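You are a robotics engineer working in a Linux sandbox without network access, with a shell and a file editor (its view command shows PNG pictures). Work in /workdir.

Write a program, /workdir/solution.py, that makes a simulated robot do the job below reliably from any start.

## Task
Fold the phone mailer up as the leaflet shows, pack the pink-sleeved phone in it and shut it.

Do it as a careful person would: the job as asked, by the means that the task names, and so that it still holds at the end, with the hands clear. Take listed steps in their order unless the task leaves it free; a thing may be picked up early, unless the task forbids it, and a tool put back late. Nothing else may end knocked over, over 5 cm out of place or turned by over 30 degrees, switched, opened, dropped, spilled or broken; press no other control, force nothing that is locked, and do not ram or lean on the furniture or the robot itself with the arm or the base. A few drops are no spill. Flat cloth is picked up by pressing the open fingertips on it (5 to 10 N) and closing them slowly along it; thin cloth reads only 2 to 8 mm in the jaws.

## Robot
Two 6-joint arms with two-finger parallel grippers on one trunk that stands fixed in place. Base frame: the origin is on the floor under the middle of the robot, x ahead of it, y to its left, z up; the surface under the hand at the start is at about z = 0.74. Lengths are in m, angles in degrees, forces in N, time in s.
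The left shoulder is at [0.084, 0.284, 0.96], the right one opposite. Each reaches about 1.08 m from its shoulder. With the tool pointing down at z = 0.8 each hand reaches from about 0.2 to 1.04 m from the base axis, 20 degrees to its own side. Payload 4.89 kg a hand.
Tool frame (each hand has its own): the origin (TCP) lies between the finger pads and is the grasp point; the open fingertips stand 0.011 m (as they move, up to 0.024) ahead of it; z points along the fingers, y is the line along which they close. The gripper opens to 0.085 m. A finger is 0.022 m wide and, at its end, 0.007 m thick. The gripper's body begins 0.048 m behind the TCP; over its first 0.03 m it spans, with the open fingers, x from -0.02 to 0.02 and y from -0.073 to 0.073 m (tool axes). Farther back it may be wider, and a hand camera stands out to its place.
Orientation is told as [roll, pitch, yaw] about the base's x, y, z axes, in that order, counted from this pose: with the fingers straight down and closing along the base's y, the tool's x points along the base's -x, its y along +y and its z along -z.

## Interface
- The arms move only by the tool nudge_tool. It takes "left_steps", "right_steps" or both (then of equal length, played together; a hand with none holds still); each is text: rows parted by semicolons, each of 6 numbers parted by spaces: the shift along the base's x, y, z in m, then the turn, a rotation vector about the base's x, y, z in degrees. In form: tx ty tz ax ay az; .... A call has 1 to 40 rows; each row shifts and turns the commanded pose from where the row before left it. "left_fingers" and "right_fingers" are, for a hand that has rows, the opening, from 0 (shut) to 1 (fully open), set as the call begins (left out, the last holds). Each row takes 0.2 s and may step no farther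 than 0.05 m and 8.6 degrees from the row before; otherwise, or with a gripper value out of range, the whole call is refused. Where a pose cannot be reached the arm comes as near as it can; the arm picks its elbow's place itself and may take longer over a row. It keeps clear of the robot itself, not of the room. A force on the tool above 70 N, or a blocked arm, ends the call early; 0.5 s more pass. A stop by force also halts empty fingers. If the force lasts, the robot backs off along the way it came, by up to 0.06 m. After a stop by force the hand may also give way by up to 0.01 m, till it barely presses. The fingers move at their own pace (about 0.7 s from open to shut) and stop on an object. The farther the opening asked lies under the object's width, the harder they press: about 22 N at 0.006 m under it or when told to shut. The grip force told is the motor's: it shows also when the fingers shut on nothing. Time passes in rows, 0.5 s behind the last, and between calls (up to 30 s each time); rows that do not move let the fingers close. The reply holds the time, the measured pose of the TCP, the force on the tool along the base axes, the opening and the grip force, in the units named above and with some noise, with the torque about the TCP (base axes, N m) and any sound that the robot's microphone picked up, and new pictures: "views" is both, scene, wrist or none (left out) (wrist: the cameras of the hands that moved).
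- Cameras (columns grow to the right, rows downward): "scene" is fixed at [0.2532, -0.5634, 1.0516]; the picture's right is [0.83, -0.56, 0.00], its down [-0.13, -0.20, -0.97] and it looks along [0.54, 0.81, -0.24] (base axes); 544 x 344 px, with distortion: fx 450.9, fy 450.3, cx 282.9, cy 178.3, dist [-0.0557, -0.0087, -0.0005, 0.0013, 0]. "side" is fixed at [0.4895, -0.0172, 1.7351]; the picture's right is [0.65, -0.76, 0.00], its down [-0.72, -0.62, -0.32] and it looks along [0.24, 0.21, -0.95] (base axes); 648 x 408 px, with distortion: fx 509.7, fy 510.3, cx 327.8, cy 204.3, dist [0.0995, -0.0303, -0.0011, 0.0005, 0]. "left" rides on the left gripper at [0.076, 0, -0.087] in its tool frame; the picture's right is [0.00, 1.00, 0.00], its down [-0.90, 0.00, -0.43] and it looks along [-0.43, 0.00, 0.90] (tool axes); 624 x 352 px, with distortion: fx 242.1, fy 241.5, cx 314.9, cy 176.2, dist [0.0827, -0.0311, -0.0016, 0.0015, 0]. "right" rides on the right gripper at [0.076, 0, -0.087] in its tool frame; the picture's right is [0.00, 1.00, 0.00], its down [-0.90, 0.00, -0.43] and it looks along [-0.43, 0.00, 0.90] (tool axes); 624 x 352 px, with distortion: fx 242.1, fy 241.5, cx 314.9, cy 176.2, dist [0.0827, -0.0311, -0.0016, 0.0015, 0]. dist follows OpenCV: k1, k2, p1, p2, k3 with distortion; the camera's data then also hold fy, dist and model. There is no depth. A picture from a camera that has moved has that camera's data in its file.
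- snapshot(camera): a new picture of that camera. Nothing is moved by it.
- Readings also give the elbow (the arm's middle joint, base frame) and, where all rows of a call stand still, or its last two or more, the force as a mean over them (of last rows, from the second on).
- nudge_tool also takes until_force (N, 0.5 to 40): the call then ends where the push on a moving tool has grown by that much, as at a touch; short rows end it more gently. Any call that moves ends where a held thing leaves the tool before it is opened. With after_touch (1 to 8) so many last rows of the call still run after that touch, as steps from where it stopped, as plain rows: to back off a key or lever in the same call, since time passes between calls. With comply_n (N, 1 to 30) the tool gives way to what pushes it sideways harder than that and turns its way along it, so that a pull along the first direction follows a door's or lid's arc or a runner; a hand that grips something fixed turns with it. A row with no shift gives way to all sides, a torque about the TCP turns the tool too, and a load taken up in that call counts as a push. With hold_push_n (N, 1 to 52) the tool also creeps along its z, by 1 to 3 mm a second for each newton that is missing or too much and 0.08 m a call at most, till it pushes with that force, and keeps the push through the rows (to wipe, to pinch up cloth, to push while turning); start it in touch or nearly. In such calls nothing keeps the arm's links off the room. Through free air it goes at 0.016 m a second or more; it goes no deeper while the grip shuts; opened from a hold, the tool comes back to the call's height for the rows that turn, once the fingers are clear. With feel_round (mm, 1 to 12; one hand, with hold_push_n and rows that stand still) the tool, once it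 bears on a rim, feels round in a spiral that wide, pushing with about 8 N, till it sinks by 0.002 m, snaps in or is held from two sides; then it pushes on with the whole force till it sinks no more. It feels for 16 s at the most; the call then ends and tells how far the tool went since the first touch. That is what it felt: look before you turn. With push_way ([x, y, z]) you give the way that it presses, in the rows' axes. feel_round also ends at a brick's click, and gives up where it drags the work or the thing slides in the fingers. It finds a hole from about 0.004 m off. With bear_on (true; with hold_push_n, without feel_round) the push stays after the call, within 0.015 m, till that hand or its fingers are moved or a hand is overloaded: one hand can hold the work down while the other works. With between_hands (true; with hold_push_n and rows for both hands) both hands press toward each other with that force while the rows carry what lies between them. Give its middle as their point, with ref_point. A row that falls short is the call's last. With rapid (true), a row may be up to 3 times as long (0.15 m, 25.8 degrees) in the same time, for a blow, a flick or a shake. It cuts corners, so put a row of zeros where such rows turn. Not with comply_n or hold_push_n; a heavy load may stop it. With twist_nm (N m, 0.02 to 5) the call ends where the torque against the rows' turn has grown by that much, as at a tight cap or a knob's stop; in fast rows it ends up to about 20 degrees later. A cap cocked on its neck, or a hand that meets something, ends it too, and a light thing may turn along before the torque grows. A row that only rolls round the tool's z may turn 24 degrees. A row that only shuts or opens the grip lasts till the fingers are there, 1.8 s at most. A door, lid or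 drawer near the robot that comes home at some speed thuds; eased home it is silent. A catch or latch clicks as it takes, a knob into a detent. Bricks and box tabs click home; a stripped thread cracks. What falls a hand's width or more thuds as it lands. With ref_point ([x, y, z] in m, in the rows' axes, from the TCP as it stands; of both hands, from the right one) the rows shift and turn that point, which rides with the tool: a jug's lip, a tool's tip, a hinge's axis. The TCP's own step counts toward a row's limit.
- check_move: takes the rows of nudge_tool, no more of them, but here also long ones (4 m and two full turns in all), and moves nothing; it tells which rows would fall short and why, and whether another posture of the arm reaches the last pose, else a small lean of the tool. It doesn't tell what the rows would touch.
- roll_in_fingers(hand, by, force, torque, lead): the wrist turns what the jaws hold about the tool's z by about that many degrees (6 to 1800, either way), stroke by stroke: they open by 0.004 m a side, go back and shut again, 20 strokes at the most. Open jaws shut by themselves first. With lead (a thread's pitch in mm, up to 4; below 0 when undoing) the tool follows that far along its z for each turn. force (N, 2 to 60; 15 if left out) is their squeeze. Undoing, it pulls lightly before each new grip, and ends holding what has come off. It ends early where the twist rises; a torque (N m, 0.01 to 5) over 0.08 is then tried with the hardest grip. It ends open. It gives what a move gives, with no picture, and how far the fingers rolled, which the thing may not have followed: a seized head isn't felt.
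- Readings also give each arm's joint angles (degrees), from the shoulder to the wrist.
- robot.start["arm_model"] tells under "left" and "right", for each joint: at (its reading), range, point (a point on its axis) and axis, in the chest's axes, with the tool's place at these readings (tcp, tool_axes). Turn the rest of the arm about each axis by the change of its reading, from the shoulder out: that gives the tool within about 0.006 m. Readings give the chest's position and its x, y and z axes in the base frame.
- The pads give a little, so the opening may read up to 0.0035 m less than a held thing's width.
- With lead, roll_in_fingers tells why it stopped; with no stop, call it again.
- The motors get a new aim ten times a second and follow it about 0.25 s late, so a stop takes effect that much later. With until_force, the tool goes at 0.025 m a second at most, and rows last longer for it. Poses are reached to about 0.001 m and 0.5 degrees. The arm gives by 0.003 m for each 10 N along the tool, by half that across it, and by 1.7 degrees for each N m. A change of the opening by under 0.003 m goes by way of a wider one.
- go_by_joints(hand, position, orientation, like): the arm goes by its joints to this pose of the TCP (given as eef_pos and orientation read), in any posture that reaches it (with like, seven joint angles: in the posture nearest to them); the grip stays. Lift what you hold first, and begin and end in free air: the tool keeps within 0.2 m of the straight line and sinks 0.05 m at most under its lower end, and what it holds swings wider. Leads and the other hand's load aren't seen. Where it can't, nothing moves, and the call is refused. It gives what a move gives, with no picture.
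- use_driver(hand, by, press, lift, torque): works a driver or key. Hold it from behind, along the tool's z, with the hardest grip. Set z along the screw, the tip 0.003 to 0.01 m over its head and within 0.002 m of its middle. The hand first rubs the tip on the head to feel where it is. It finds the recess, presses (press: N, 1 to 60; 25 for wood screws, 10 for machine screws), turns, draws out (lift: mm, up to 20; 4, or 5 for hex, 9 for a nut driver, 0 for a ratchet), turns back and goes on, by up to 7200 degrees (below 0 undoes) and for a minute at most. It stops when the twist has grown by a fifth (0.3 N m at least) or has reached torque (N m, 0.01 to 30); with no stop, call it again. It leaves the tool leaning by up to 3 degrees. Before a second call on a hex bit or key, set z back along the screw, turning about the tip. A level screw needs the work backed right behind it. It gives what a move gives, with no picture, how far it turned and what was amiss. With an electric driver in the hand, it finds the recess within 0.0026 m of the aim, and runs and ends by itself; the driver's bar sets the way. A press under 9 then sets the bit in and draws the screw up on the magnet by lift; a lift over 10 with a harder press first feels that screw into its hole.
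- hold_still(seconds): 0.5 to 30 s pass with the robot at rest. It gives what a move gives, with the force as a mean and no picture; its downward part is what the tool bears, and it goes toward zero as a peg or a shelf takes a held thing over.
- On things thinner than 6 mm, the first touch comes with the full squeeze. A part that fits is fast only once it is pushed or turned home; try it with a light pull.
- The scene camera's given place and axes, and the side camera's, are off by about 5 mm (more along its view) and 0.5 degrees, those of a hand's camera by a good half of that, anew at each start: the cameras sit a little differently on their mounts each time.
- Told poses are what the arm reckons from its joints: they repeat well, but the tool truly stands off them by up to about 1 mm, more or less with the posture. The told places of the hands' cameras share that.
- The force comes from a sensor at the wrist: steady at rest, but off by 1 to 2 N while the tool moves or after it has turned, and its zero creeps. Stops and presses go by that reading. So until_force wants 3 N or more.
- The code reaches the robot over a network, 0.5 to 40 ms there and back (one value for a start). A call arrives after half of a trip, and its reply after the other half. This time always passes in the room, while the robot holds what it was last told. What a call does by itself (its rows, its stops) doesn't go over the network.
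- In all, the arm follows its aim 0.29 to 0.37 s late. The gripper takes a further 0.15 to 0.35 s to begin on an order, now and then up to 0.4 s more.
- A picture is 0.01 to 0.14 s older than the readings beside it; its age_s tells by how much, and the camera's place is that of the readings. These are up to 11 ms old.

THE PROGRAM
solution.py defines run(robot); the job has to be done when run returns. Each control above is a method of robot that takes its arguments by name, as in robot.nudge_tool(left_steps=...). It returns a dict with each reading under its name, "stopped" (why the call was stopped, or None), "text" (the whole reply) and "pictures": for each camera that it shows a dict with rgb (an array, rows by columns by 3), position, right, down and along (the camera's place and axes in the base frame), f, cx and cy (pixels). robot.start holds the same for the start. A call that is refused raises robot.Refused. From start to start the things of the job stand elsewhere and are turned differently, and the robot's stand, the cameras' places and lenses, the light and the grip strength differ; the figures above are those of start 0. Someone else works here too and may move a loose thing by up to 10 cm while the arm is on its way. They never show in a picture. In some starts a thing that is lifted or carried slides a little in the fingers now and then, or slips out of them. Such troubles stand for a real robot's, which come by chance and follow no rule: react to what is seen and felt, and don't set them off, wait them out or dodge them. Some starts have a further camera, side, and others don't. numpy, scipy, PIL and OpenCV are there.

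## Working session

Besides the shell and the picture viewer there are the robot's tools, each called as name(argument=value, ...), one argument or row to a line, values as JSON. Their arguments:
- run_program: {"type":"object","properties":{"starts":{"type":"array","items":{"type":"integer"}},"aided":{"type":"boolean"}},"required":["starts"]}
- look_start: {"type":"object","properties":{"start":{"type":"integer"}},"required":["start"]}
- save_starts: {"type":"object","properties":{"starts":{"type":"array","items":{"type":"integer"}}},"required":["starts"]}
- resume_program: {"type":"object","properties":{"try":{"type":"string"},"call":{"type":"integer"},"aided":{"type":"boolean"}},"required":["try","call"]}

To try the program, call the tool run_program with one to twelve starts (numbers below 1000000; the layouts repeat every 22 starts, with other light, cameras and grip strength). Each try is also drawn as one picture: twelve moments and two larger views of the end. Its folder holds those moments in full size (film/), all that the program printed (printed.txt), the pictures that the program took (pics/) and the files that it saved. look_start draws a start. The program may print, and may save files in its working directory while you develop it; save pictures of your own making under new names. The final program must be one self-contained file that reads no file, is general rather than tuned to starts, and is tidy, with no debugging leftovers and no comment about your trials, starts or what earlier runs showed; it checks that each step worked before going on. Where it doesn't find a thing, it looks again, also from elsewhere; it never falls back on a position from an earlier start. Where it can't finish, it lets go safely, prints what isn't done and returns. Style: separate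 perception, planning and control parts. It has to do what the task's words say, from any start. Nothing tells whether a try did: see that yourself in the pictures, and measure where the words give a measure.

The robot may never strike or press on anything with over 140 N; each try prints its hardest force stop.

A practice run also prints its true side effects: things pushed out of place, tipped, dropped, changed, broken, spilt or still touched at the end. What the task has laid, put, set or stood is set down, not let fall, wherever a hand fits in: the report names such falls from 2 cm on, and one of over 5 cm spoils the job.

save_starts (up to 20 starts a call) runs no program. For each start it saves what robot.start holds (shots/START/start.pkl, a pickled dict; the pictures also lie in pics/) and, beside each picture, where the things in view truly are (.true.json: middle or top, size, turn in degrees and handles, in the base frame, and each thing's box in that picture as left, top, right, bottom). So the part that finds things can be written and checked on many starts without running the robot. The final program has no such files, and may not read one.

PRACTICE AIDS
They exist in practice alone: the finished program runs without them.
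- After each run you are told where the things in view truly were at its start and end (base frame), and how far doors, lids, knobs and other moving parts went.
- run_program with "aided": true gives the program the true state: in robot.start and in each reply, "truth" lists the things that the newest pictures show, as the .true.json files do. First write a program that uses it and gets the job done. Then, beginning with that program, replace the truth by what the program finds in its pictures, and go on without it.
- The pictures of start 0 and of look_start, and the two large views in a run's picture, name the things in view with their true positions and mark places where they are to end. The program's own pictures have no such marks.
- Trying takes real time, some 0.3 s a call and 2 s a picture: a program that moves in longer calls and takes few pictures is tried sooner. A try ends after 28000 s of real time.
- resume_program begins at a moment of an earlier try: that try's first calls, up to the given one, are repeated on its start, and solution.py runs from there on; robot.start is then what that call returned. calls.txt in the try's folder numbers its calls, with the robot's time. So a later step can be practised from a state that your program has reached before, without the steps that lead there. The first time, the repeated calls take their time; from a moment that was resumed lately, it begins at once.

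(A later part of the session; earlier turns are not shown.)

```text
truly, parts that move: phone mailer right front ear turns from 90 (shut) to 0 (open) degrees: -0 at the start, -40.8 to 158.8 on the way, 89.5 at the end; phone mailer right inner wall turns from 90 (shut) to 0 (open) degrees: 0 at the start, 0 to 109.3 on the way, 90.5 at the end; phone mailer right wall top turns from 90 (shut) to 0 (open) degrees: 0 at the start, -0.5 to 98.5 on the way, 88.7 at the end; phone mailer right outer wall turns from 90 (shut) to 0 (open) degrees: -0 at the start, -0.1 to 90.9 on the way, 89.5 at the end; phone mailer front wall turns from 90 (shut) to 0 (open) degrees: 0 at the start, 0 to 149.7 on the way, 88.9 at the end; phone mailer right back ear turns from 90 (shut) to 0 (open) degrees: 0 at the start, -55.1 to 164.5 on the way, 89.5 at the end; phone mailer left outer wall turns from 90 (shut) to 0 (open) degrees: -0 at the start, -0.1 to 90.8 on the way, 89.5 at the end; phone mailer left wall top turns from 90 (shut) to 0 (open) degrees: 0 at the start, -0.9 to 98.8 on the way, 89.8 at the end
The phone is packed and the mailer is shut.

start 666: the program ran to its end; ended at 1010 s after 498 calls; force stops 0; side effects: none; picture: runs/069_start666/film.png
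truly, at the start (base frame, m): phone mailer middle [0.436, -0.632, 0.741], turned -109.0 degrees; pink-sleeved phone middle [0.694, -0.31, 0.75], turned -59.0 degrees; phone mailer inside top [0.439, -0.633, 0.743], turned -109.0 degrees; phone mailer left back ear middle [0.556, -0.54, 0.741], turned to 0.0 degrees (shut 90.0, open 0.0); phone mailer back wall middle [0.517, -0.66, 0.741], turned to -0.0 degrees (shut 90.0, open 0.0); phone mailer left lid wing middle [0.634, -0.582, 0.741], turned to 0.0 degrees (shut 90.0, open 0.0); phone mailer lid middle [0.596, -0.687, 0.741], turned to -0.0 degrees (shut 90.0, open 0.0); phone mailer left outer wall middle [0.478, -0.509, 0.741], turned to -0.0 degrees (shut 90.0, open 0.0); phone mailer left wall top middle [0.488, -0.481, 0.741], turned to 0.0 degrees (shut 90.0, open 0.0); phone mailer left inner wall middle [0.497, -0.453, 0.741], turned to 0.0 degrees (shut 90.0, open 0.0); phone mailer tuck flap middle [0.672, -0.713, 0.741], turned to -0.0 degrees (shut 90.0, open 0.0); phone mailer left front ear middle [0.397, -0.485, 0.741], turned to -0.0 degrees (shut 90.0, open 0.0); phone mailer front wall middle [0.355, -0.604, 0.741], turned to 0.0 degrees (shut 90.0, open 0.0); phone mailer right back ear middle [0.474, -0.778, 0.741], turned to 0.0 degrees (shut 90.0, open 0.0); phone mailer right lid wing middle [0.561, -0.793, 0.741], turned to 0.0 degrees (shut 90.0, open 0.0); phone mailer right outer wall middle [0.393, -0.755, 0.741], turned to -0.0 degrees (shut 90.0, open 0.0)
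truly, at the end (base frame, m): phone mailer middle [0.651, -0.389, 0.741], turned -89.0 degrees; pink-sleeved phone middle [0.649, -0.389, 0.753], turned -179.0 degrees; phone mailer inside top [0.655, -0.389, 0.743], turned -89.0 degrees; phone mailer tuck flap middle [0.594, -0.39, 0.77], turned to 90.5 degrees (shut 90.0, open 0.0); phone mailer front wall middle [0.591, -0.39, 0.768], turned to 88.9 degrees (shut 90.0, open 0.0); phone mailer lid middle [0.651, -0.389, 0.794], turned to 89.1 degrees (shut 90.0, open 0.0); phone mailer right wall top middle [0.652, -0.489, 0.795], turned to 88.7 degrees (shut 90.0, open 0.0); phone mailer right front ear middle [0.619, -0.49, 0.767], turned to 89.5 degrees (shut 90.0, open 0.0); phone mailer left wall top middle [0.649, -0.289, 0.795], turned to 89.0 degrees (shut 90.0, open 0.0); phone mailer left front ear middle [0.616, -0.29, 0.767], turned to 90.0 degrees (shut 90.0, open 0.0); phone mailer right lid wing middle [0.651, -0.477, 0.775], turned to 100.4 degrees (shut 90.0, open 0.0); phone mailer left lid wing middle [0.648, -0.3, 0.775], turned to 100.4 degrees (shut 90.0, open 0.0); phone mailer right inner wall middle [0.652, -0.485, 0.769], turned to 90.6 degrees (shut 90.0, open 0.0); phone mailer right outer wall middle [0.652, -0.492, 0.768], turned to 89.5 degrees (shut 90.0, open 0.0); phone mailer left inner wall middle [0.649, -0.293, 0.769], turned to 90.2 degrees (shut 90.0, open 0.0); phone mailer left outer wall middle [0.649, -0.285, 0.768], turned to 89.5 degrees (shut 90.0, open 0.0)
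truly, parts that move: phone mailer left back ear turns from 90 (shut) to 0 (open) degrees: 0 at the start, -50.3 to 162.9 on the way, 90.1 at the end; phone mailer back wall turns from 90 (shut) to 0 (open) degrees: -0 at the start, -0 to 153.6 on the way, 91.4 at the end; phone mailer left lid wing turns from 90 (shut) to 0 (open) degrees: 0 at the start, -1 to 172 on the way, 100.4 at the end; phone mailer lid turns from 90 (shut) to 0 (open) degrees: -0 at the start, -50.7 to 89.3 on the way, 89.1 at the end; phone mailer left outer wall turns from 90 (shut) to 0 (open) degrees: -0 at the start, -0 to 90.7 on the way, 89.5 at the end; phone mailer left wall top turns from 90 (shut) to 0 (open) degrees: 0 at the start, 0 to 99 on the way, 89 at the end; phone mailer left inner wall turns from 90 (shut) to 0 (open) degrees: 0 at the start, 0 to 103.7 on the way, 90.2 at the end; phone mailer tuck flap turns from 90 (shut) to 0 (open) degrees: -0 at the start, -0 to 111.4 on the way, 90.5 at the end
The phone is packed and the mailer is shut.

start 668: the program ran to its end; ended at 1040 s after 508 calls; force stops 0; side effects: none; picture: runs/069_start668/film.png
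truly, at the start (base frame, m): phone mailer middle [0.479, -0.571, 0.741], turned -108.0 degrees; pink-sleeved phone middle [0.674, -0.317, 0.75], turned -116.0 degrees; phone mailer inside top [0.482, -0.572, 0.743], turned -108.0 degrees; phone mailer left front ear middle [0.436, -0.426, 0.741], turned to -0.0 degrees (shut 90.0, open 0.0); phone mailer front wall middle [0.397, -0.545, 0.741], turned to 0.0 degrees (shut 90.0, open 0.0); phone mailer left outer wall middle [0.518, -0.447, 0.741], turned to -0.0 degrees (shut 90.0, open 0.0); phone mailer left wall top middle [0.527, -0.419, 0.741], turned to 0.0 degrees (shut 90.0, open 0.0); phone mailer left inner wall middle [0.536, -0.391, 0.741], turned to 0.0 degrees (shut 90.0, open 0.0); phone mailer left back ear middle [0.597, -0.477, 0.741], turned to 0.0 degrees (shut 90.0, open 0.0); phone mailer back wall middle [0.56, -0.597, 0.741], turned to -0.0 degrees (shut 90.0, open 0.0); phone mailer right front ear middle [0.36, -0.666, 0.741], turned to -0.0 degrees (shut 90.0, open 0.0); phone mailer right outer wall middle [0.439, -0.695, 0.741], turned to -0.0 degrees (shut 90.0, open 0.0); phone mailer right wall top middle [0.43, -0.724, 0.741], turned to 0.0 degrees (shut 90.0, open 0.0); phone mailer right back ear middle [0.521, -0.717, 0.741], turned to 0.0 degrees (shut 90.0, open 0.0); phone mailer left lid wing middle [0.675, -0.517, 0.741], turned to 0.0 degrees (shut 90.0, open 0.0); phone mailer lid middle [0.64, -0.622, 0.741], turned to -0.0 degrees (shut 90.0, open 0.0)
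truly, at the end (base frame, m): phone mailer middle [0.577, -0.388, 0.741], turned -95.0 degrees; pink-sleeved phone middle [0.576, -0.386, 0.753], turned 174.0 degrees; phone mailer inside top [0.581, -0.388, 0.743], turned -95.0 degrees; phone mailer lid middle [0.577, -0.388, 0.794], turned to 88.7 degrees (shut 90.0, open 0.0); phone mailer tuck flap middle [0.52, -0.382, 0.771], turned to 90.8 degrees (shut 90.0, open 0.0); phone mailer front wall middle [0.517, -0.382, 0.768], turned to 88.9 degrees (shut 90.0, open 0.0); phone mailer right wall top middle [0.567, -0.487, 0.795], turned to 89.8 degrees (shut 90.0, open 0.0); phone mailer right lid wing middle [0.567, -0.476, 0.775], turned to 100.4 degrees (shut 90.0, open 0.0); phone mailer left wall top middle [0.586, -0.288, 0.795], turned to 88.0 degrees (shut 90.0, open 0.0); phone mailer right inner wall middle [0.568, -0.484, 0.768], turned to 89.4 degrees (shut 90.0, open 0.0); phone mailer left front ear middle [0.553, -0.285, 0.767], turned to 89.6 degrees (shut 90.0, open 0.0); phone mailer left lid wing middle [0.584, -0.299, 0.775], turned to 100.2 degrees (shut 90.0, open 0.0); phone mailer right outer wall middle [0.567, -0.491, 0.768], turned to 89.5 degrees (shut 90.0, open 0.0); phone mailer left inner wall middle [0.586, -0.292, 0.769], turned to 91.2 degrees (shut 90.0, open 0.0); phone mailer left outer wall middle [0.586, -0.285, 0.768], turned to 89.5 degrees (shut 90.0, open 0.0); phone mailer right back ear middle [0.6, -0.49, 0.766], turned to 89.5 degrees (shut 90.0, open 0.0)
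truly, parts that move: phone mailer left front ear turns from 90 (shut) to 0 (open) degrees: -0 at the start, -37.4 to 162.1 on the way, 89.6 at the end; phone mailer front wall turns from 90 (shut) to 0 (open) degrees: 0 at the start, 0 to 148.9 on the way, 88.9 at the end; phone mailer left outer wall turns from 90 (shut) to 0 (open) degrees: -0 at the start, -0.1 to 90.7 on the way, 89.5 at the end; phone mailer left wall top turns from 90 (shut) to 0 (open) degrees: 0 at the start, 0 to 98.4 on the way, 88 at the end; phone mailer left inner wall turns from 90 (shut) to 0 (open) degrees: 0 at the start, 0 to 105.7 on the way, 91.2 at the end; phone mailer left back ear turns from 90 (shut) to 0 (open) degrees: 0 at the start, -50.5 to 160.6 on the way, 89.6 at the end; phone mailer back wall turns from 90 (shut) to 0 (open) degrees: -0 at the start, -0 to 154 on the way, 91.4 at the end; phone mailer right front ear turns from 90 (shut) to 0 (open) degrees: -0 at the start, -37.4 to 160.1 on the way, 89.5 at the end
The phone is packed and the mailer is shut.

start 669: the program ran to its end; ended at 816 s after 405 calls; force stops 0; side effects: none; picture: runs/069_start669/film.png
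truly, at the start (base frame, m): phone mailer middle [0.719, 0.025, 0.741], turned -92.0 degrees; pink-sleeved phone middle [0.719, 0.349, 0.75], turned 103.0 degrees; phone mailer inside top [0.723, 0.025, 0.743], turned -92.0 degrees; phone mailer right front ear middle [0.63, -0.097, 0.741], turned to -0.0 degrees (shut 90.0, open 0.0); phone mailer front wall middle [0.634, 0.029, 0.741], turned to 0.0 degrees (shut 90.0, open 0.0); phone mailer right outer wall middle [0.714, -0.105, 0.741], turned to -0.0 degrees (shut 90.0, open 0.0); phone mailer right wall top middle [0.712, -0.134, 0.741], turned to 0.0 degrees (shut 90.0, open 0.0); phone mailer right inner wall middle [0.711, -0.164, 0.741], turned to 0.0 degrees (shut 90.0, open 0.0); phone mailer left front ear middle [0.64, 0.155, 0.741], turned to -0.0 degrees (shut 90.0, open 0.0); phone mailer left inner wall middle [0.727, 0.214, 0.741], turned to 0.0 degrees (shut 90.0, open 0.0); phone mailer right back ear middle [0.798, -0.104, 0.741], turned to 0.0 degrees (shut 90.0, open 0.0); phone mailer left wall top middle [0.726, 0.185, 0.741], turned to 0.0 degrees (shut 90.0, open 0.0); phone mailer left outer wall middle [0.725, 0.155, 0.741], turned to -0.0 degrees (shut 90.0, open 0.0); phone mailer back wall middle [0.805, 0.022, 0.741], turned to -0.0 degrees (shut 90.0, open 0.0)
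truly, at the end (base frame, m): phone mailer middle [0.674, 0.048, 0.741], turned -93.0 degrees; pink-sleeved phone middle [0.672, 0.046, 0.753], turned 176.0 degrees; phone mailer inside top [0.678, 0.048, 0.743], turned -93.0 degrees; phone mailer left front ear middle [0.645, 0.15, 0.767], turned to 89.8 degrees (shut 90.0, open 0.0); phone mailer left wall top middle [0.679, 0.148, 0.795], turned to 88.4 degrees (shut 90.0, open 0.0); phone mailer tuck flap middle [0.617, 0.051, 0.771], turned to 90.7 degrees (shut 90.0, open 0.0); phone mailer front wall middle [0.614, 0.052, 0.768], turned to 88.4 degrees (shut 90.0, open 0.0); phone mailer left lid wing middle [0.677, 0.137, 0.775], turned to 100.3 degrees (shut 90.0, open 0.0); phone mailer left outer wall middle [0.679, 0.152, 0.768], turned to 89.5 degrees (shut 90.0, open 0.0); phone mailer left inner wall middle [0.679, 0.145, 0.769], turned to 90.8 degrees (shut 90.0, open 0.0); phone mailer right front ear middle [0.634, -0.05, 0.767], turned to 89.5 degrees (shut 90.0, open 0.0); phone mailer right wall top middle [0.668, -0.052, 0.795], turned to 87.6 degrees (shut 90.0, open 0.0); phone mailer lid middle [0.674, 0.048, 0.794], turned to 88.7 degrees (shut 90.0, open 0.0); phone mailer right outer wall middle [0.668, -0.055, 0.768], turned to 89.5 degrees (shut 90.0, open 0.0); phone mailer right lid wing middle [0.667, -0.04, 0.775], turned to 100.3 degrees (shut 90.0, open 0.0); phone mailer left back ear middle [0.711, 0.146, 0.766], turned to 89.9 degrees (shut 90.0, open 0.0)
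truly, parts that move: phone mailer right front ear turns from 90 (shut) to 0 (open) degrees: -0 at the start, -39.7 to 161.5 on the way, 89.5 at the end; phone mailer front wall turns from 90 (shut) to 0 (open) degrees: 0 at the start, 0 to 149.4 on the way, 88.4 at the end; phone mailer right outer wall turns from 90 (shut) to 0 (open) degrees: -0 at the start, -0 to 91 on the way, 89.5 at the end; phone mailer right wall top turns from 90 (shut) to 0 (open) degrees: 0 at the start, 0 to 98.6 on the way, 87.6 at the end; phone mailer right inner wall turns from 90 (shut) to 0 (open) degrees: 0 at the start, 0 to 106.5 on the way, 91.6 at the end; phone mailer left front ear turns from 90 (shut) to 0 (open) degrees: -0 at the start, -39.7 to 158.4 on the way, 89.8 at the end; phone mailer left inner wall turns from 90 (shut) to 0 (open) degrees: 0 at the start, 0 to 109.2 on the way, 90.8 at the end; phone mailer right back ear turns from 90 (shut) to 0 (open) degrees: 0 at the start, -54.4 to 162.3 on the way, 89.5 at the end
The phone is packed and the mailer is shut.

start 670: the program ran to its end; ended at 819 s after 404 calls; force stops 0; side effects: none; picture: runs/069_start670/film.png
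truly, at the start (base frame, m): phone mailer middle [0.745, 0.048, 0.741], turned -83.0 degrees; pink-sleeved phone middle [0.76, 0.317, 0.75], turned -111.0 degrees; phone mailer inside top [0.749, 0.048, 0.743], turned -83.0 degrees; phone mailer right front ear middle [0.678, -0.088, 0.741], turned to -0.0 degrees (shut 90.0, open 0.0); phone mailer right inner wall middle [0.769, -0.14, 0.741], turned to 0.0 degrees (shut 90.0, open 0.0); phone mailer right wall top middle [0.765, -0.111, 0.741], turned to 0.0 degrees (shut 90.0, open 0.0); phone mailer right outer wall middle [0.762, -0.081, 0.741], turned to -0.0 degrees (shut 90.0, open 0.0); phone mailer left inner wall middle [0.722, 0.235, 0.741], turned to 0.0 degrees (shut 90.0, open 0.0); phone mailer front wall middle [0.661, 0.037, 0.741], turned to 0.0 degrees (shut 90.0, open 0.0); phone mailer left wall top middle [0.725, 0.206, 0.741], turned to 0.0 degrees (shut 90.0, open 0.0); phone mailer left outer wall middle [0.729, 0.177, 0.741], turned to -0.0 degrees (shut 90.0, open 0.0); phone mailer left front ear middle [0.646, 0.162, 0.741], turned to -0.0 degrees (shut 90.0, open 0.0); phone mailer right back ear middle [0.845, -0.067, 0.741], turned to 0.0 degrees (shut 90.0, open 0.0); phone mailer left back ear middle [0.813, 0.183, 0.741], turned to 0.0 degrees (shut 90.0, open 0.0); phone mailer back wall middle [0.83, 0.059, 0.741], turned to -0.0 degrees (shut 90.0, open 0.0); phone mailer left lid wing middle [0.901, 0.18, 0.741], turned to 0.0 degrees (shut 90.0, open 0.0)
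truly, at the end (base frame, m): phone mailer middle [0.662, -0.001, 0.741], turned -90.0 degrees; pink-sleeved phone middle [0.659, -0.002, 0.753], turned 179.0 degrees; phone mailer inside top [0.666, -0.001, 0.743], turned -90.0 degrees; phone mailer right front ear middle [0.628, -0.101, 0.767], turned to 89.5 degrees (shut 90.0, open 0.0); phone mailer left front ear middle [0.629, 0.1, 0.767], turned to 89.5 degrees (shut 90.0, open 0.0); phone mailer right wall top middle [0.661, -0.101, 0.795], turned to 87.5 degrees (shut 90.0, open 0.0); phone mailer left wall top middle [0.662, 0.1, 0.795], turned to 87.8 degrees (shut 90.0, open 0.0); phone mailer right lid wing middle [0.66, -0.089, 0.775], turned to 100.5 degrees (shut 90.0, open 0.0); phone mailer right outer wall middle [0.661, -0.104, 0.768], turned to 89.5 degrees (shut 90.0, open 0.0); phone mailer tuck flap middle [0.605, 0.0, 0.771], turned to 90.9 degrees (shut 90.0, open 0.0); phone mailer front wall middle [0.602, 0.0, 0.768], turned to 88.9 degrees (shut 90.0, open 0.0); phone mailer left lid wing middle [0.661, 0.088, 0.775], turned to 100.5 degrees (shut 90.0, open 0.0); phone mailer right inner wall middle [0.661, -0.097, 0.769], turned to 91.8 degrees (shut 90.0, open 0.0); phone mailer left outer wall middle [0.662, 0.103, 0.768], turned to 89.5 degrees (shut 90.0, open 0.0); phone mailer left inner wall middle [0.662, 0.096, 0.769], turned to 91.4 degrees (shut 90.0, open 0.0); phone mailer lid middle [0.662, -0.001, 0.794], turned to 88.6 degrees (shut 90.0, open 0.0)
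truly, parts that move: phone mailer right front ear turns from 90 (shut) to 0 (open) degrees: -0 at the start, -44.4 to 162.3 on the way, 89.5 at the end; phone mailer right inner wall turns from 90 (shut) to 0 (open) degrees: 0 at the start, 0 to 110.4 on the way, 91.8 at the end; phone mailer right wall top turns from 90 (shut) to 0 (open) degrees: 0 at the start, -0.3 to 98.6 on the way, 87.5 at the end; phone mailer right outer wall turns from 90 (shut) to 0 (open) degrees: -0 at the start, -0.1 to 90.8 on the way, 89.5 at the end; phone mailer left inner wall turns from 90 (shut) to 0 (open) degrees: 0 at the start, 0 to 110.7 on the way, 91.4 at the end; phone mailer front wall turns from 90 (shut) to 0 (open) degrees: 0 at the start, 0 to 150.6 on the way, 88.9 at the end; phone mailer left wall top turns from 90 (shut) to 0 (open) degrees: 0 at the start, -0.4 to 98 on the way, 87.8 at the end; phone mailer left outer wall turns from 90 (shut) to 0 (open) degrees: -0 at the start, -0.1 to 90.9 on the way, 89.5 at the end
The phone is packed and the mailer is shut.

start 671: the program ran to its end; ended at 1038 s after 482 calls; force stops 0; side effects: none; picture: runs/069_start671/film.png
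truly, at the start (base frame, m): phone mailer middle [0.566, -0.563, 0.741], turned -151.0 degrees; pink-sleeved phone middle [0.682, -0.351, 0.75], turned 13.0 degrees; phone mailer inside top [0.568, -0.566, 0.743], turned -151.0 degrees; phone mailer right front ear middle [0.416, -0.549, 0.741], turned to -0.0 degrees (shut 90.0, open 0.0); phone mailer right outer wall middle [0.452, -0.625, 0.741], turned to -0.0 degrees (shut 90.0, open 0.0); phone mailer right wall top middle [0.426, -0.639, 0.741], turned to 0.0 degrees (shut 90.0, open 0.0); phone mailer right inner wall middle [0.4, -0.654, 0.741], turned to 0.0 degrees (shut 90.0, open 0.0); phone mailer right back ear middle [0.496, -0.697, 0.741], turned to 0.0 degrees (shut 90.0, open 0.0); phone mailer front wall middle [0.526, -0.488, 0.741], turned to 0.0 degrees (shut 90.0, open 0.0); phone mailer back wall middle [0.607, -0.638, 0.741], turned to -0.0 degrees (shut 90.0, open 0.0); phone mailer right lid wing middle [0.551, -0.766, 0.741], turned to 0.0 degrees (shut 90.0, open 0.0); phone mailer lid middle [0.648, -0.712, 0.741], turned to -0.0 degrees (shut 90.0, open 0.0); phone mailer left front ear middle [0.637, -0.429, 0.741], turned to -0.0 degrees (shut 90.0, open 0.0); phone mailer left outer wall middle [0.681, -0.501, 0.741], turned to -0.0 degrees (shut 90.0, open 0.0); phone mailer left back ear middle [0.717, -0.577, 0.741], turned to 0.0 degrees (shut 90.0, open 0.0); phone mailer left wall top middle [0.707, -0.486, 0.741], turned to 0.0 degrees (shut 90.0, open 0.0)
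truly, at the end (base frame, m): phone mailer middle [0.66, -0.394, 0.741], turned -85.0 degrees; pink-sleeved phone middle [0.66, -0.391, 0.753], turned 5.0 degrees; phone mailer inside top [0.664, -0.394, 0.743], turned -85.0 degrees; phone mailer tuck flap middle [0.604, -0.399, 0.772], turned to 91.5 degrees (shut 90.0, open 0.0); phone mailer front wall middle [0.601, -0.399, 0.768], turned to 89.0 degrees (shut 90.0, open 0.0); phone mailer lid middle [0.66, -0.394, 0.795], turned to 88.0 degrees (shut 90.0, open 0.0); phone mailer left front ear middle [0.618, -0.297, 0.767], turned to 89.5 degrees (shut 90.0, open 0.0); phone mailer left wall top middle [0.652, -0.294, 0.795], turned to 88.0 degrees (shut 90.0, open 0.0); phone mailer right front ear middle [0.635, -0.497, 0.767], turned to 89.5 degrees (shut 90.0, open 0.0); phone mailer right wall top middle [0.669, -0.494, 0.795], turned to 88.4 degrees (shut 90.0, open 0.0); phone mailer left lid wing middle [0.651, -0.306, 0.776], turned to 100.4 degrees (shut 90.0, open 0.0); phone mailer right lid wing middle [0.666, -0.482, 0.776], turned to 100.5 degrees (shut 90.0, open 0.0); phone mailer left inner wall middle [0.652, -0.298, 0.769], turned to 91.3 degrees (shut 90.0, open 0.0); phone mailer left outer wall middle [0.652, -0.291, 0.768], turned to 89.5 degrees (shut 90.0, open 0.0); phone mailer right inner wall middle [0.668, -0.49, 0.769], turned to 90.9 degrees (shut 90.0, open 0.0); phone mailer right outer wall middle [0.669, -0.497, 0.768], turned to 89.5 degrees (shut 90.0, open 0.0)
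truly, parts that move: phone mailer right front ear turns from 90 (shut) to 0 (open) degrees: -0 at the start, -44.1 to 158.5 on the way, 89.5 at the end; phone mailer right outer wall turns from 90 (shut) to 0 (open) degrees: -0 at the start, -0.1 to 90.8 on the way, 89.5 at the end; phone mailer right wall top turns from 90 (shut) to 0 (open) degrees: 0 at the start, -0.5 to 98.6 on the way, 88.4 at the end; phone mailer right inner wall turns from 90 (shut) to 0 (open) degrees: 0 at the start, 0 to 107.2 on the way, 90.9 at the end; phone mailer right back ear turns from 90 (shut) to 0 (open) degrees: 0 at the start, -56.4 to 166.3 on the way, 89.5 at the end; phone mailer front wall turns from 90 (shut) to 0 (open) degrees: 0 at the start, 0 to 150.5 on the way, 89 at the end; phone mailer back wall turns from 90 (shut) to 0 (open) degrees: -0 at the start, -0 to 154 on the way, 91.4 at the end; phone mailer right lid wing turns from 90 (shut) to 0 (open) degrees: 0 at the start, -0.6 to 172 on the way, 100.5 at the end
The phone is packed and the mailer is shut.

start 678: the program ran to its end; ended at 893 s after 428 calls; force stops 0; side effects: none; picture: runs/069_start678/film.png
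truly, at the start (base frame, m): phone mailer middle [0.766, 0.121, 0.741], turned -65.0 degrees; pink-sleeved phone middle [0.847, 0.35, 0.75], turned 137.0 degrees; phone mailer inside top [0.77, 0.123, 0.743], turned -65.0 degrees; phone mailer left inner wall middle [0.685, 0.292, 0.741], turned to 0.0 degrees (shut 90.0, open 0.0); phone mailer left wall top middle [0.697, 0.265, 0.741], turned to 0.0 degrees (shut 90.0, open 0.0); phone mailer right front ear middle [0.744, -0.029, 0.741], turned to -0.0 degrees (shut 90.0, open 0.0); phone mailer left front ear middle [0.636, 0.198, 0.741], turned to -0.0 degrees (shut 90.0, open 0.0); phone mailer left outer wall middle [0.71, 0.238, 0.741], turned to -0.0 degrees (shut 90.0, open 0.0); phone mailer right inner wall middle [0.847, -0.05, 0.741], turned to 0.0 degrees (shut 90.0, open 0.0); phone mailer right wall top middle [0.835, -0.023, 0.741], turned to 0.0 degrees (shut 90.0, open 0.0); phone mailer right outer wall middle [0.822, 0.004, 0.741], turned to -0.0 degrees (shut 90.0, open 0.0); phone mailer left back ear middle [0.788, 0.271, 0.741], turned to 0.0 degrees (shut 90.0, open 0.0); phone mailer front wall middle [0.689, 0.084, 0.741], turned to 0.0 degrees (shut 90.0, open 0.0); phone mailer right back ear middle [0.896, 0.044, 0.741], turned to 0.0 degrees (shut 90.0, open 0.0); phone mailer left lid wing middle [0.873, 0.295, 0.741], turned to 0.0 degrees (shut 90.0, open 0.0); phone mailer back wall middle [0.843, 0.158, 0.741], turned to -0.0 degrees (shut 90.0, open 0.0)
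truly, at the end (base frame, m): phone mailer middle [0.655, 0.08, 0.741], turned -92.0 degrees; pink-sleeved phone middle [0.653, 0.076, 0.753], turned 178.0 degrees; phone mailer inside top [0.659, 0.08, 0.743], turned -92.0 degrees; phone mailer left front ear middle [0.625, 0.181, 0.767], turned to 89.5 degrees (shut 90.0, open 0.0); phone mailer left wall top middle [0.659, 0.18, 0.795], turned to 88.8 degrees (shut 90.0, open 0.0); phone mailer tuck flap middle [0.598, 0.082, 0.772], turned to 91.4 degrees (shut 90.0, open 0.0); phone mailer front wall middle [0.595, 0.082, 0.768], turned to 89.0 degrees (shut 90.0, open 0.0); phone mailer left lid wing middle [0.656, 0.168, 0.776], turned to 100.6 degrees (shut 90.0, open 0.0); phone mailer left outer wall middle [0.659, 0.183, 0.768], turned to 89.5 degrees (shut 90.0, open 0.0); phone mailer left inner wall middle [0.658, 0.176, 0.769], turned to 90.5 degrees (shut 90.0, open 0.0); phone mailer lid middle [0.655, 0.08, 0.795], turned to 88.1 degrees (shut 90.0, open 0.0); phone mailer left back ear middle [0.691, 0.179, 0.766], turned to 89.5 degrees (shut 90.0, open 0.0); phone mailer right front ear middle [0.618, -0.019, 0.767], turned to 89.5 degrees (shut 90.0, open 0.0); phone mailer right wall top middle [0.651, -0.02, 0.795], turned to 87.2 degrees (shut 90.0, open 0.0); phone mailer right outer wall middle [0.651, -0.023, 0.768], turned to 89.5 degrees (shut 90.0, open 0.0); phone mailer right lid wing middle [0.65, -0.008, 0.776], turned to 100.7 degrees (shut 90.0, open 0.0)
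truly, parts that move: phone mailer left inner wall turns from 90 (shut) to 0 (open) degrees: 0 at the start, 0 to 110.3 on the way, 90.5 at the end; phone mailer left wall top turns from 90 (shut) to 0 (open) degrees: 0 at the start, 0 to 98.5 on the way, 88.8 at the end; phone mailer right front ear turns from 90 (shut) to 0 (open) degrees: -0 at the start, -51.5 to 162.4 on the way, 89.5 at the end; phone mailer left front ear turns from 90 (shut) to 0 (open) degrees: -0 at the start, -51.5 to 162.9 on the way, 89.5 at the end; phone mailer left outer wall turns from 90 (shut) to 0 (open) degrees: -0 at the start, -0.1 to 90.8 on the way, 89.5 at the end; phone mailer right inner wall turns from 90 (shut) to 0 (open) degrees: 0 at the start, 0 to 99 on the way, 92 at the end; phone mailer right wall top turns from 90 (shut) to 0 (open) degrees: 0 at the start, -0.3 to 99 on the way, 87.2 at the end; phone mailer right outer wall turns from 90 (shut) to 0 (open) degrees: -0 at the start, -0.1 to 91 on the way, 89.5 at the end
The phone is packed and the mailer is shut.

start 679: the program ran to its end; ended at 809 s after 389 calls; force stops 0; side effects: none; picture: runs/069_start679/film.png
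truly, at the start (base frame, m): phone mailer middle [0.716, 0.064, 0.741], turned -65.0 degrees; pink-sleeved phone middle [0.769, 0.411, 0.75], turned 91.0 degrees; phone mailer inside top [0.719, 0.066, 0.743], turned -65.0 degrees; phone mailer front wall middle [0.638, 0.029, 0.741], turned to 0.0 degrees (shut 90.0, open 0.0); phone mailer right front ear middle [0.692, -0.085, 0.741], turned to -0.0 degrees (shut 90.0, open 0.0); phone mailer left inner wall middle [0.637, 0.236, 0.741], turned to 0.0 degrees (shut 90.0, open 0.0); phone mailer right outer wall middle [0.77, -0.054, 0.741], turned to -0.0 degrees (shut 90.0, open 0.0); phone mailer left front ear middle [0.586, 0.143, 0.741], turned to -0.0 degrees (shut 90.0, open 0.0); phone mailer right wall top middle [0.782, -0.081, 0.741], turned to 0.0 degrees (shut 90.0, open 0.0); phone mailer left wall top middle [0.649, 0.209, 0.741], turned to 0.0 degrees (shut 90.0, open 0.0); phone mailer right inner wall middle [0.795, -0.108, 0.741], turned to 0.0 degrees (shut 90.0, open 0.0); phone mailer left outer wall middle [0.661, 0.182, 0.741], turned to -0.0 degrees (shut 90.0, open 0.0); phone mailer right back ear middle [0.845, -0.015, 0.741], turned to 0.0 degrees (shut 90.0, open 0.0); phone mailer back wall middle [0.793, 0.1, 0.741], turned to -0.0 degrees (shut 90.0, open 0.0); phone mailer left back ear middle [0.74, 0.214, 0.741], turned to 0.0 degrees (shut 90.0, open 0.0)
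truly, at the end (base frame, m): phone mailer middle [0.672, 0.037, 0.741], turned -92.0 degrees; pink-sleeved phone middle [0.67, 0.036, 0.753], turned 177.0 degrees; phone mailer inside top [0.676, 0.037, 0.743], turned -92.0 degrees; phone mailer left front ear middle [0.642, 0.138, 0.767], turned to 89.8 degrees (shut 90.0, open 0.0); phone mailer left wall top middle [0.676, 0.137, 0.795], turned to 89.0 degrees (shut 90.0, open 0.0); phone mailer front wall middle [0.613, 0.039, 0.768], turned to 88.8 degrees (shut 90.0, open 0.0); phone mailer tuck flap middle [0.616, 0.039, 0.77], turned to 90.2 degrees (shut 90.0, open 0.0); phone mailer left lid wing middle [0.674, 0.125, 0.775], turned to 100.5 degrees (shut 90.0, open 0.0); phone mailer right front ear middle [0.635, -0.062, 0.767], turned to 89.5 degrees (shut 90.0, open 0.0); phone mailer left outer wall middle [0.676, 0.14, 0.768], turned to 89.5 degrees (shut 90.0, open 0.0); phone mailer left inner wall middle [0.676, 0.133, 0.769], turned to 90.2 degrees (shut 90.0, open 0.0); phone mailer right wall top middle [0.669, -0.063, 0.795], turned to 87.8 degrees (shut 90.0, open 0.0); phone mailer lid middle [0.672, 0.037, 0.794], turned to 89.4 degrees (shut 90.0, open 0.0); phone mailer right outer wall middle [0.669, -0.066, 0.768], turned to 89.5 degrees (shut 90.0, open 0.0); phone mailer right lid wing middle [0.668, -0.051, 0.775], turned to 100.9 degrees (shut 90.0, open 0.0); phone mailer right inner wall middle [0.669, -0.059, 0.769], turned to 91.4 degrees (shut 90.0, open 0.0)
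truly, parts that move: phone mailer front wall turns from 90 (shut) to 0 (open) degrees: 0 at the start, 0 to 149 on the way, 88.8 at the end; phone mailer right front ear turns from 90 (shut) to 0 (open) degrees: -0 at the start, -38 to 161.8 on the way, 89.5 at the end; phone mailer left inner wall turns from 90 (shut) to 0 (open) degrees: 0 at the start, 0 to 108.1 on the way, 90.2 at the end; phone mailer right outer wall turns from 90 (shut) to 0 (open) degrees: -0 at the start, -0 to 90.9 on the way, 89.5 at the end; phone mailer left front ear turns from 90 (shut) to 0 (open) degrees: -0 at the start, -38 to 159.8 on the way, 89.8 at the end; phone mailer right wall top turns from 90 (shut) to 0 (open) degrees: 0 at the start, 0 to 99.2 on the way, 87.8 at the end; phone mailer left wall top turns from 90 (shut) to 0 (open) degrees: 0 at the start, 0 to 99 on the way, 89 at the end; phone mailer right inner wall turns from 90 (shut) to 0 (open) degrees: 0 at the start, 0 to 102 on the way, 91.4 at the end
The phone is packed and the mailer is shut.

start 680: the program ran to its end; ended at 839 s after 397 calls; force stops 0; side effects: none; picture: runs/069_start680/film.png
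truly, at the start (base frame, m): phone mailer middle [0.75, 0.047, 0.741], turned -71.0 degrees; pink-sleeved phone middle [0.863, 0.332, 0.75], turned 100.0 degrees; phone mailer inside top [0.754, 0.048, 0.743], turned -71.0 degrees; phone mailer left inner wall middle [0.688, 0.226, 0.741], turned to 0.0 degrees (shut 90.0, open 0.0); phone mailer right front ear middle [0.712, -0.099, 0.741], turned to -0.0 degrees (shut 90.0, open 0.0); phone mailer left wall top middle [0.697, 0.198, 0.741], turned to 0.0 degrees (shut 90.0, open 0.0); phone mailer front wall middle [0.669, 0.019, 0.741], turned to 0.0 degrees (shut 90.0, open 0.0); phone mailer left front ear middle [0.629, 0.138, 0.741], turned to -0.0 degrees (shut 90.0, open 0.0); phone mailer left outer wall middle [0.707, 0.17, 0.741], turned to -0.0 degrees (shut 90.0, open 0.0); phone mailer right outer wall middle [0.793, -0.076, 0.741], turned to -0.0 degrees (shut 90.0, open 0.0); phone mailer left back ear middle [0.788, 0.194, 0.741], turned to 0.0 degrees (shut 90.0, open 0.0); phone mailer right wall top middle [0.802, -0.104, 0.741], turned to 0.0 degrees (shut 90.0, open 0.0); phone mailer right inner wall middle [0.812, -0.132, 0.741], turned to 0.0 degrees (shut 90.0, open 0.0); phone mailer left lid wing middle [0.875, 0.209, 0.741], turned to 0.0 degrees (shut 90.0, open 0.0); phone mailer right back ear middle [0.871, -0.044, 0.741], turned to 0.0 degrees (shut 90.0, open 0.0); phone mailer back wall middle [0.831, 0.075, 0.741], turned to -0.0 degrees (shut 90.0, open 0.0)
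truly, at the end (base frame, m): phone mailer middle [0.669, 0.04, 0.741], turned -93.0 degrees; pink-sleeved phone middle [0.667, 0.036, 0.753], turned 177.0 degrees; phone mailer inside top [0.673, 0.04, 0.743], turned -93.0 degrees; phone mailer left front ear middle [0.641, 0.142, 0.768], turned to 89.8 degrees (shut 90.0, open 0.0); phone mailer left wall top middle [0.675, 0.14, 0.795], turned to 87.3 degrees (shut 90.0, open 0.0); phone mailer front wall middle [0.61, 0.043, 0.768], turned to 88.3 degrees (shut 90.0, open 0.0); phone mailer tuck flap middle [0.613, 0.043, 0.769], turned to 89.6 degrees (shut 90.0, open 0.0); phone mailer left lid wing middle [0.673, 0.128, 0.774], turned to 100.6 degrees (shut 90.0, open 0.0); phone mailer right front ear middle [0.63, -0.058, 0.768], turned to 89.5 degrees (shut 90.0, open 0.0); phone mailer left outer wall middle [0.675, 0.143, 0.768], turned to 89.5 degrees (shut 90.0, open 0.0); phone mailer left inner wall middle [0.674, 0.136, 0.769], turned to 91.9 degrees (shut 90.0, open 0.0); phone mailer right wall top middle [0.664, -0.06, 0.795], turned to 87.5 degrees (shut 90.0, open 0.0); phone mailer lid middle [0.67, 0.04, 0.793], turned to 90.0 degrees (shut 90.0, open 0.0); phone mailer right outer wall middle [0.664, -0.063, 0.768], turned to 89.5 degrees (shut 90.0, open 0.0); phone mailer right lid wing middle [0.664, -0.048, 0.774], turned to 100.6 degrees (shut 90.0, open 0.0); phone mailer right inner wall middle [0.664, -0.056, 0.769], turned to 91.7 degrees (shut 90.0, open 0.0)
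truly, parts that move: phone mailer left inner wall turns from 90 (shut) to 0 (open) degrees: 0 at the start, 0 to 108.8 on the way, 91.9 at the end; phone mailer right front ear turns from 90 (shut) to 0 (open) degrees: -0 at the start, -42.9 to 158.9 on the way, 89.5 at the end; phone mailer left wall top turns from 90 (shut) to 0 (open) degrees: 0 at the start, -0.9 to 98.4 on the way, 87.3 at the end; phone mailer front wall turns from 90 (shut) to 0 (open) degrees: 0 at the start, 0 to 150.2 on the way, 88.3 at the end; phone mailer left front ear turns from 90 (shut) to 0 (open) degrees: -0 at the start, -42.9 to 160.5 on the way, 89.8 at the end; phone mailer left outer wall turns from 90 (shut) to 0 (open) degrees: -0 at the start, -0.1 to 90.8 on the way, 89.5 at the end; phone mailer right outer wall turns from 90 (shut) to 0 (open) degrees: -0 at the start, -0.1 to 90.9 on the way, 89.5 at the end; phone mailer left back ear turns from 90 (shut) to 0 (open) degrees: 0 at the start, -50.4 to 166.3 on the way, 90 at the end
The phone is packed and the mailer is shut.

start 681: the program ran to its end; ended at 931 s after 430 calls; force stops 0; side effects: none; picture: runs/069_start681/film.png
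truly, at the start (base frame, m): phone mailer middle [0.767, -0.242, 0.741], turned -170.0 degrees; pink-sleeved phone middle [0.956, -0.02, 0.75], turned 170.0 degrees; phone mailer inside top [0.768, -0.246, 0.743], turned -170.0 degrees; phone mailer right inner wall middle [0.581, -0.274, 0.741], turned to 0.0 degrees (shut 90.0, open 0.0); phone mailer right wall top middle [0.61, -0.269, 0.741], turned to 0.0 degrees (shut 90.0, open 0.0); phone mailer right outer wall middle [0.639, -0.264, 0.741], turned to -0.0 degrees (shut 90.0, open 0.0); phone mailer right back ear middle [0.657, -0.346, 0.741], turned to 0.0 degrees (shut 90.0, open 0.0); phone mailer right front ear middle [0.629, -0.18, 0.741], turned to -0.0 degrees (shut 90.0, open 0.0); phone mailer right lid wing middle [0.686, -0.43, 0.741], turned to 0.0 degrees (shut 90.0, open 0.0); phone mailer back wall middle [0.782, -0.327, 0.741], turned to -0.0 degrees (shut 90.0, open 0.0); phone mailer lid middle [0.796, -0.409, 0.741], turned to -0.0 degrees (shut 90.0, open 0.0); phone mailer front wall middle [0.753, -0.158, 0.741], turned to 0.0 degrees (shut 90.0, open 0.0); phone mailer tuck flap middle [0.809, -0.488, 0.741], turned to -0.0 degrees (shut 90.0, open 0.0)
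truly, at the end (base frame, m): phone mailer middle [0.649, -0.353, 0.741], turned 119.0 degrees; pink-sleeved phone middle [0.657, -0.346, 0.753], turned -146.0 degrees; phone mailer inside top [0.646, -0.355, 0.743], turned 119.0 degrees; phone mailer back wall middle [0.598, -0.381, 0.768], turned to 91.4 degrees (shut 90.0, open 0.0); phone mailer right wall top middle [0.601, -0.265, 0.795], turned to 89.5 degrees (shut 90.0, open 0.0); phone mailer right back ear middle [0.573, -0.281, 0.766], turned to 89.8 degrees (shut 90.0, open 0.0); phone mailer lid middle [0.649, -0.353, 0.795], turned to 87.9 degrees (shut 90.0, open 0.0); phone mailer right lid wing middle [0.608, -0.274, 0.776], turned to 100.4 degrees (shut 90.0, open 0.0); phone mailer right inner wall middle [0.603, -0.268, 0.769], turned to 89.7 degrees (shut 90.0, open 0.0); phone mailer right outer wall middle [0.599, -0.262, 0.768], turned to 89.5 degrees (shut 90.0, open 0.0); phone mailer right front ear middle [0.63, -0.249, 0.767], turned to 89.7 degrees (shut 90.0, open 0.0); phone mailer left wall top middle [0.697, -0.441, 0.795], turned to 89.1 degrees (shut 90.0, open 0.0); phone mailer left back ear middle [0.669, -0.456, 0.766], turned to 89.5 degrees (shut 90.0, open 0.0); phone mailer left lid wing middle [0.694, -0.431, 0.776], turned to 95.0 degrees (shut 90.0, open 0.0); phone mailer tuck flap middle [0.699, -0.325, 0.773], turned to 91.5 degrees (shut 90.0, open 0.0); phone mailer left inner wall middle [0.696, -0.437, 0.769], turned to 90.1 degrees (shut 90.0, open 0.0)
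truly, parts that move: phone mailer right inner wall turns from 90 (shut) to 0 (open) degrees: 0 at the start, 0 to 99.2 on the way, 89.7 at the end; phone mailer right wall top turns from 90 (shut) to 0 (open) degrees: 0 at the start, -0.7 to 99.2 on the way, 89.5 at the end; phone mailer right outer wall turns from 90 (shut) to 0 (open) degrees: -0 at the start, -0.1 to 90.7 on the way, 89.5 at the end; phone mailer right back ear turns from 90 (shut) to 0 (open) degrees: 0 at the start, -49.7 to 161.6 on the way, 89.8 at the end; phone mailer right front ear turns from 90 (shut) to 0 (open) degrees: -0 at the start, -31.9 to 158.1 on the way, 89.7 at the end; phone mailer right lid wing turns from 90 (shut) to 0 (open) degrees: 0 at the start, -3 to 172 on the way, 100.4 at the end; phone mailer back wall turns from 90 (shut) to 0 (open) degrees: -0 at the start, -0 to 153.5 on the way, 91.4 at the end; phone mailer lid turns from 90 (shut) to 0 (open) degrees: -0 at the start, -48.5 to 88.1 on the way, 87.9 at the end
The phone is packed and the mailer is shut.
```

```bash
cd /workdir; md5sum solution.py tmp/cand_068.py runs/069_start681/solution.py; grep -nE "open\(|pickle|truth|practice|imread|np\.load" solution.py | head; grep -n "^import\|^from" solution.py; python3 - <<'P'
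from PIL import Image, ImageDraw
import glob
ds=sorted(glob.glob('runs/069_*'))
t=Image.new('RGB',(3*416,4*235))
for i,d in enumerate(ds):
    m=Image.open(sorted(glob.glob(d+'/pics/*.png'))[-1]).resize((416,235)); ImageDraw.Draw(m).text((4,4),d[-3:],fill='red'); t.paste(m,(i%3*416,i//3*235))
t.save('tmp/ends069.png')
P
```

```text
ae8d5f75672c1d528836c2712a53139d  solution.py
ae8d5f75672c1d528836c2712a53139d  tmp/cand_068.py
ae8d5f75672c1d528836c2712a53139d  runs/069_start681/solution.py
8:import re
9:from collections import namedtuple
10:from contextlib import suppress
11:from functools import partial
13:import cv2
14:import numpy as np
15:from scipy.optimize import least_squares
16:from scipy.spatial.transform import Rotation
```

View /workdir/tmp/ends069.png

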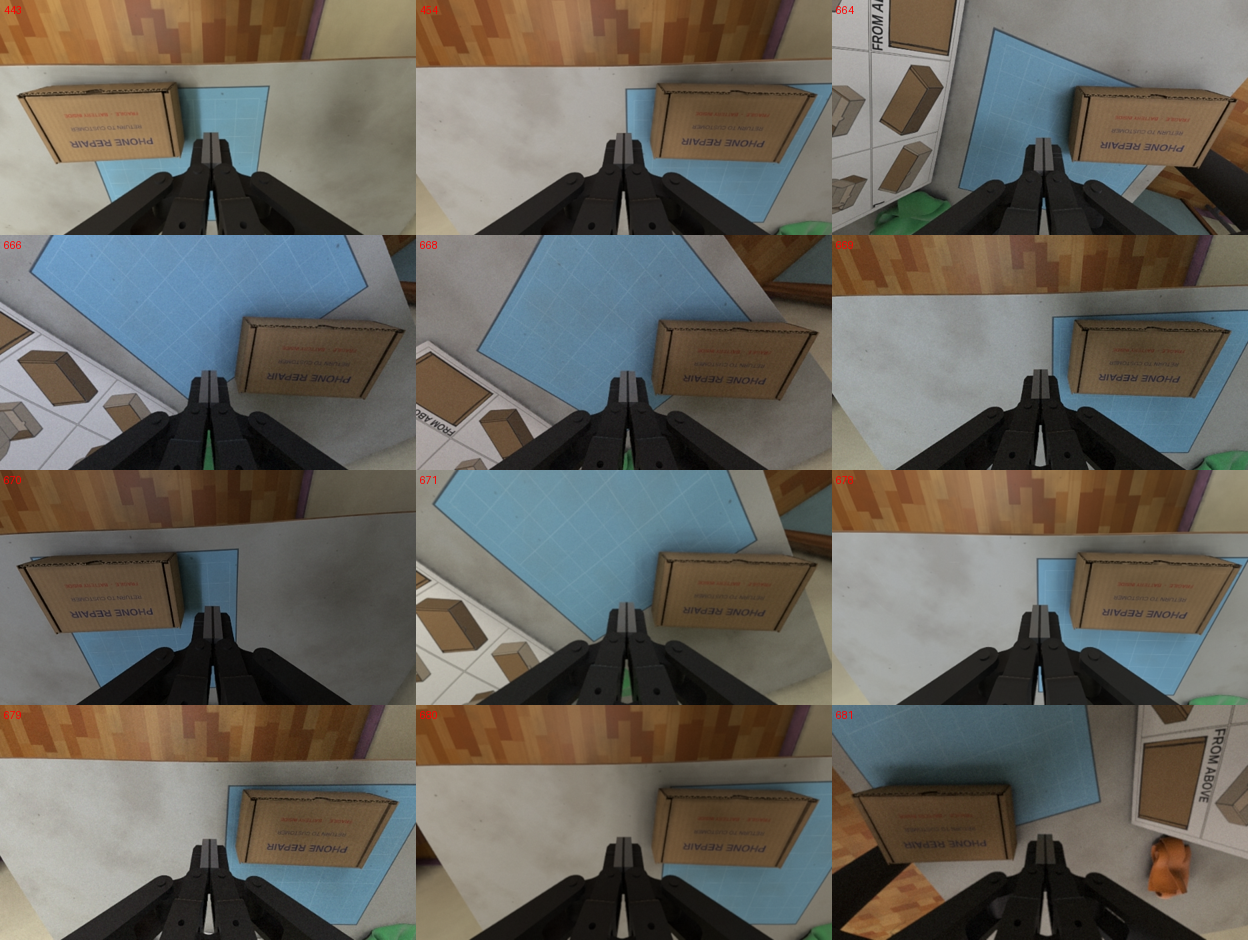

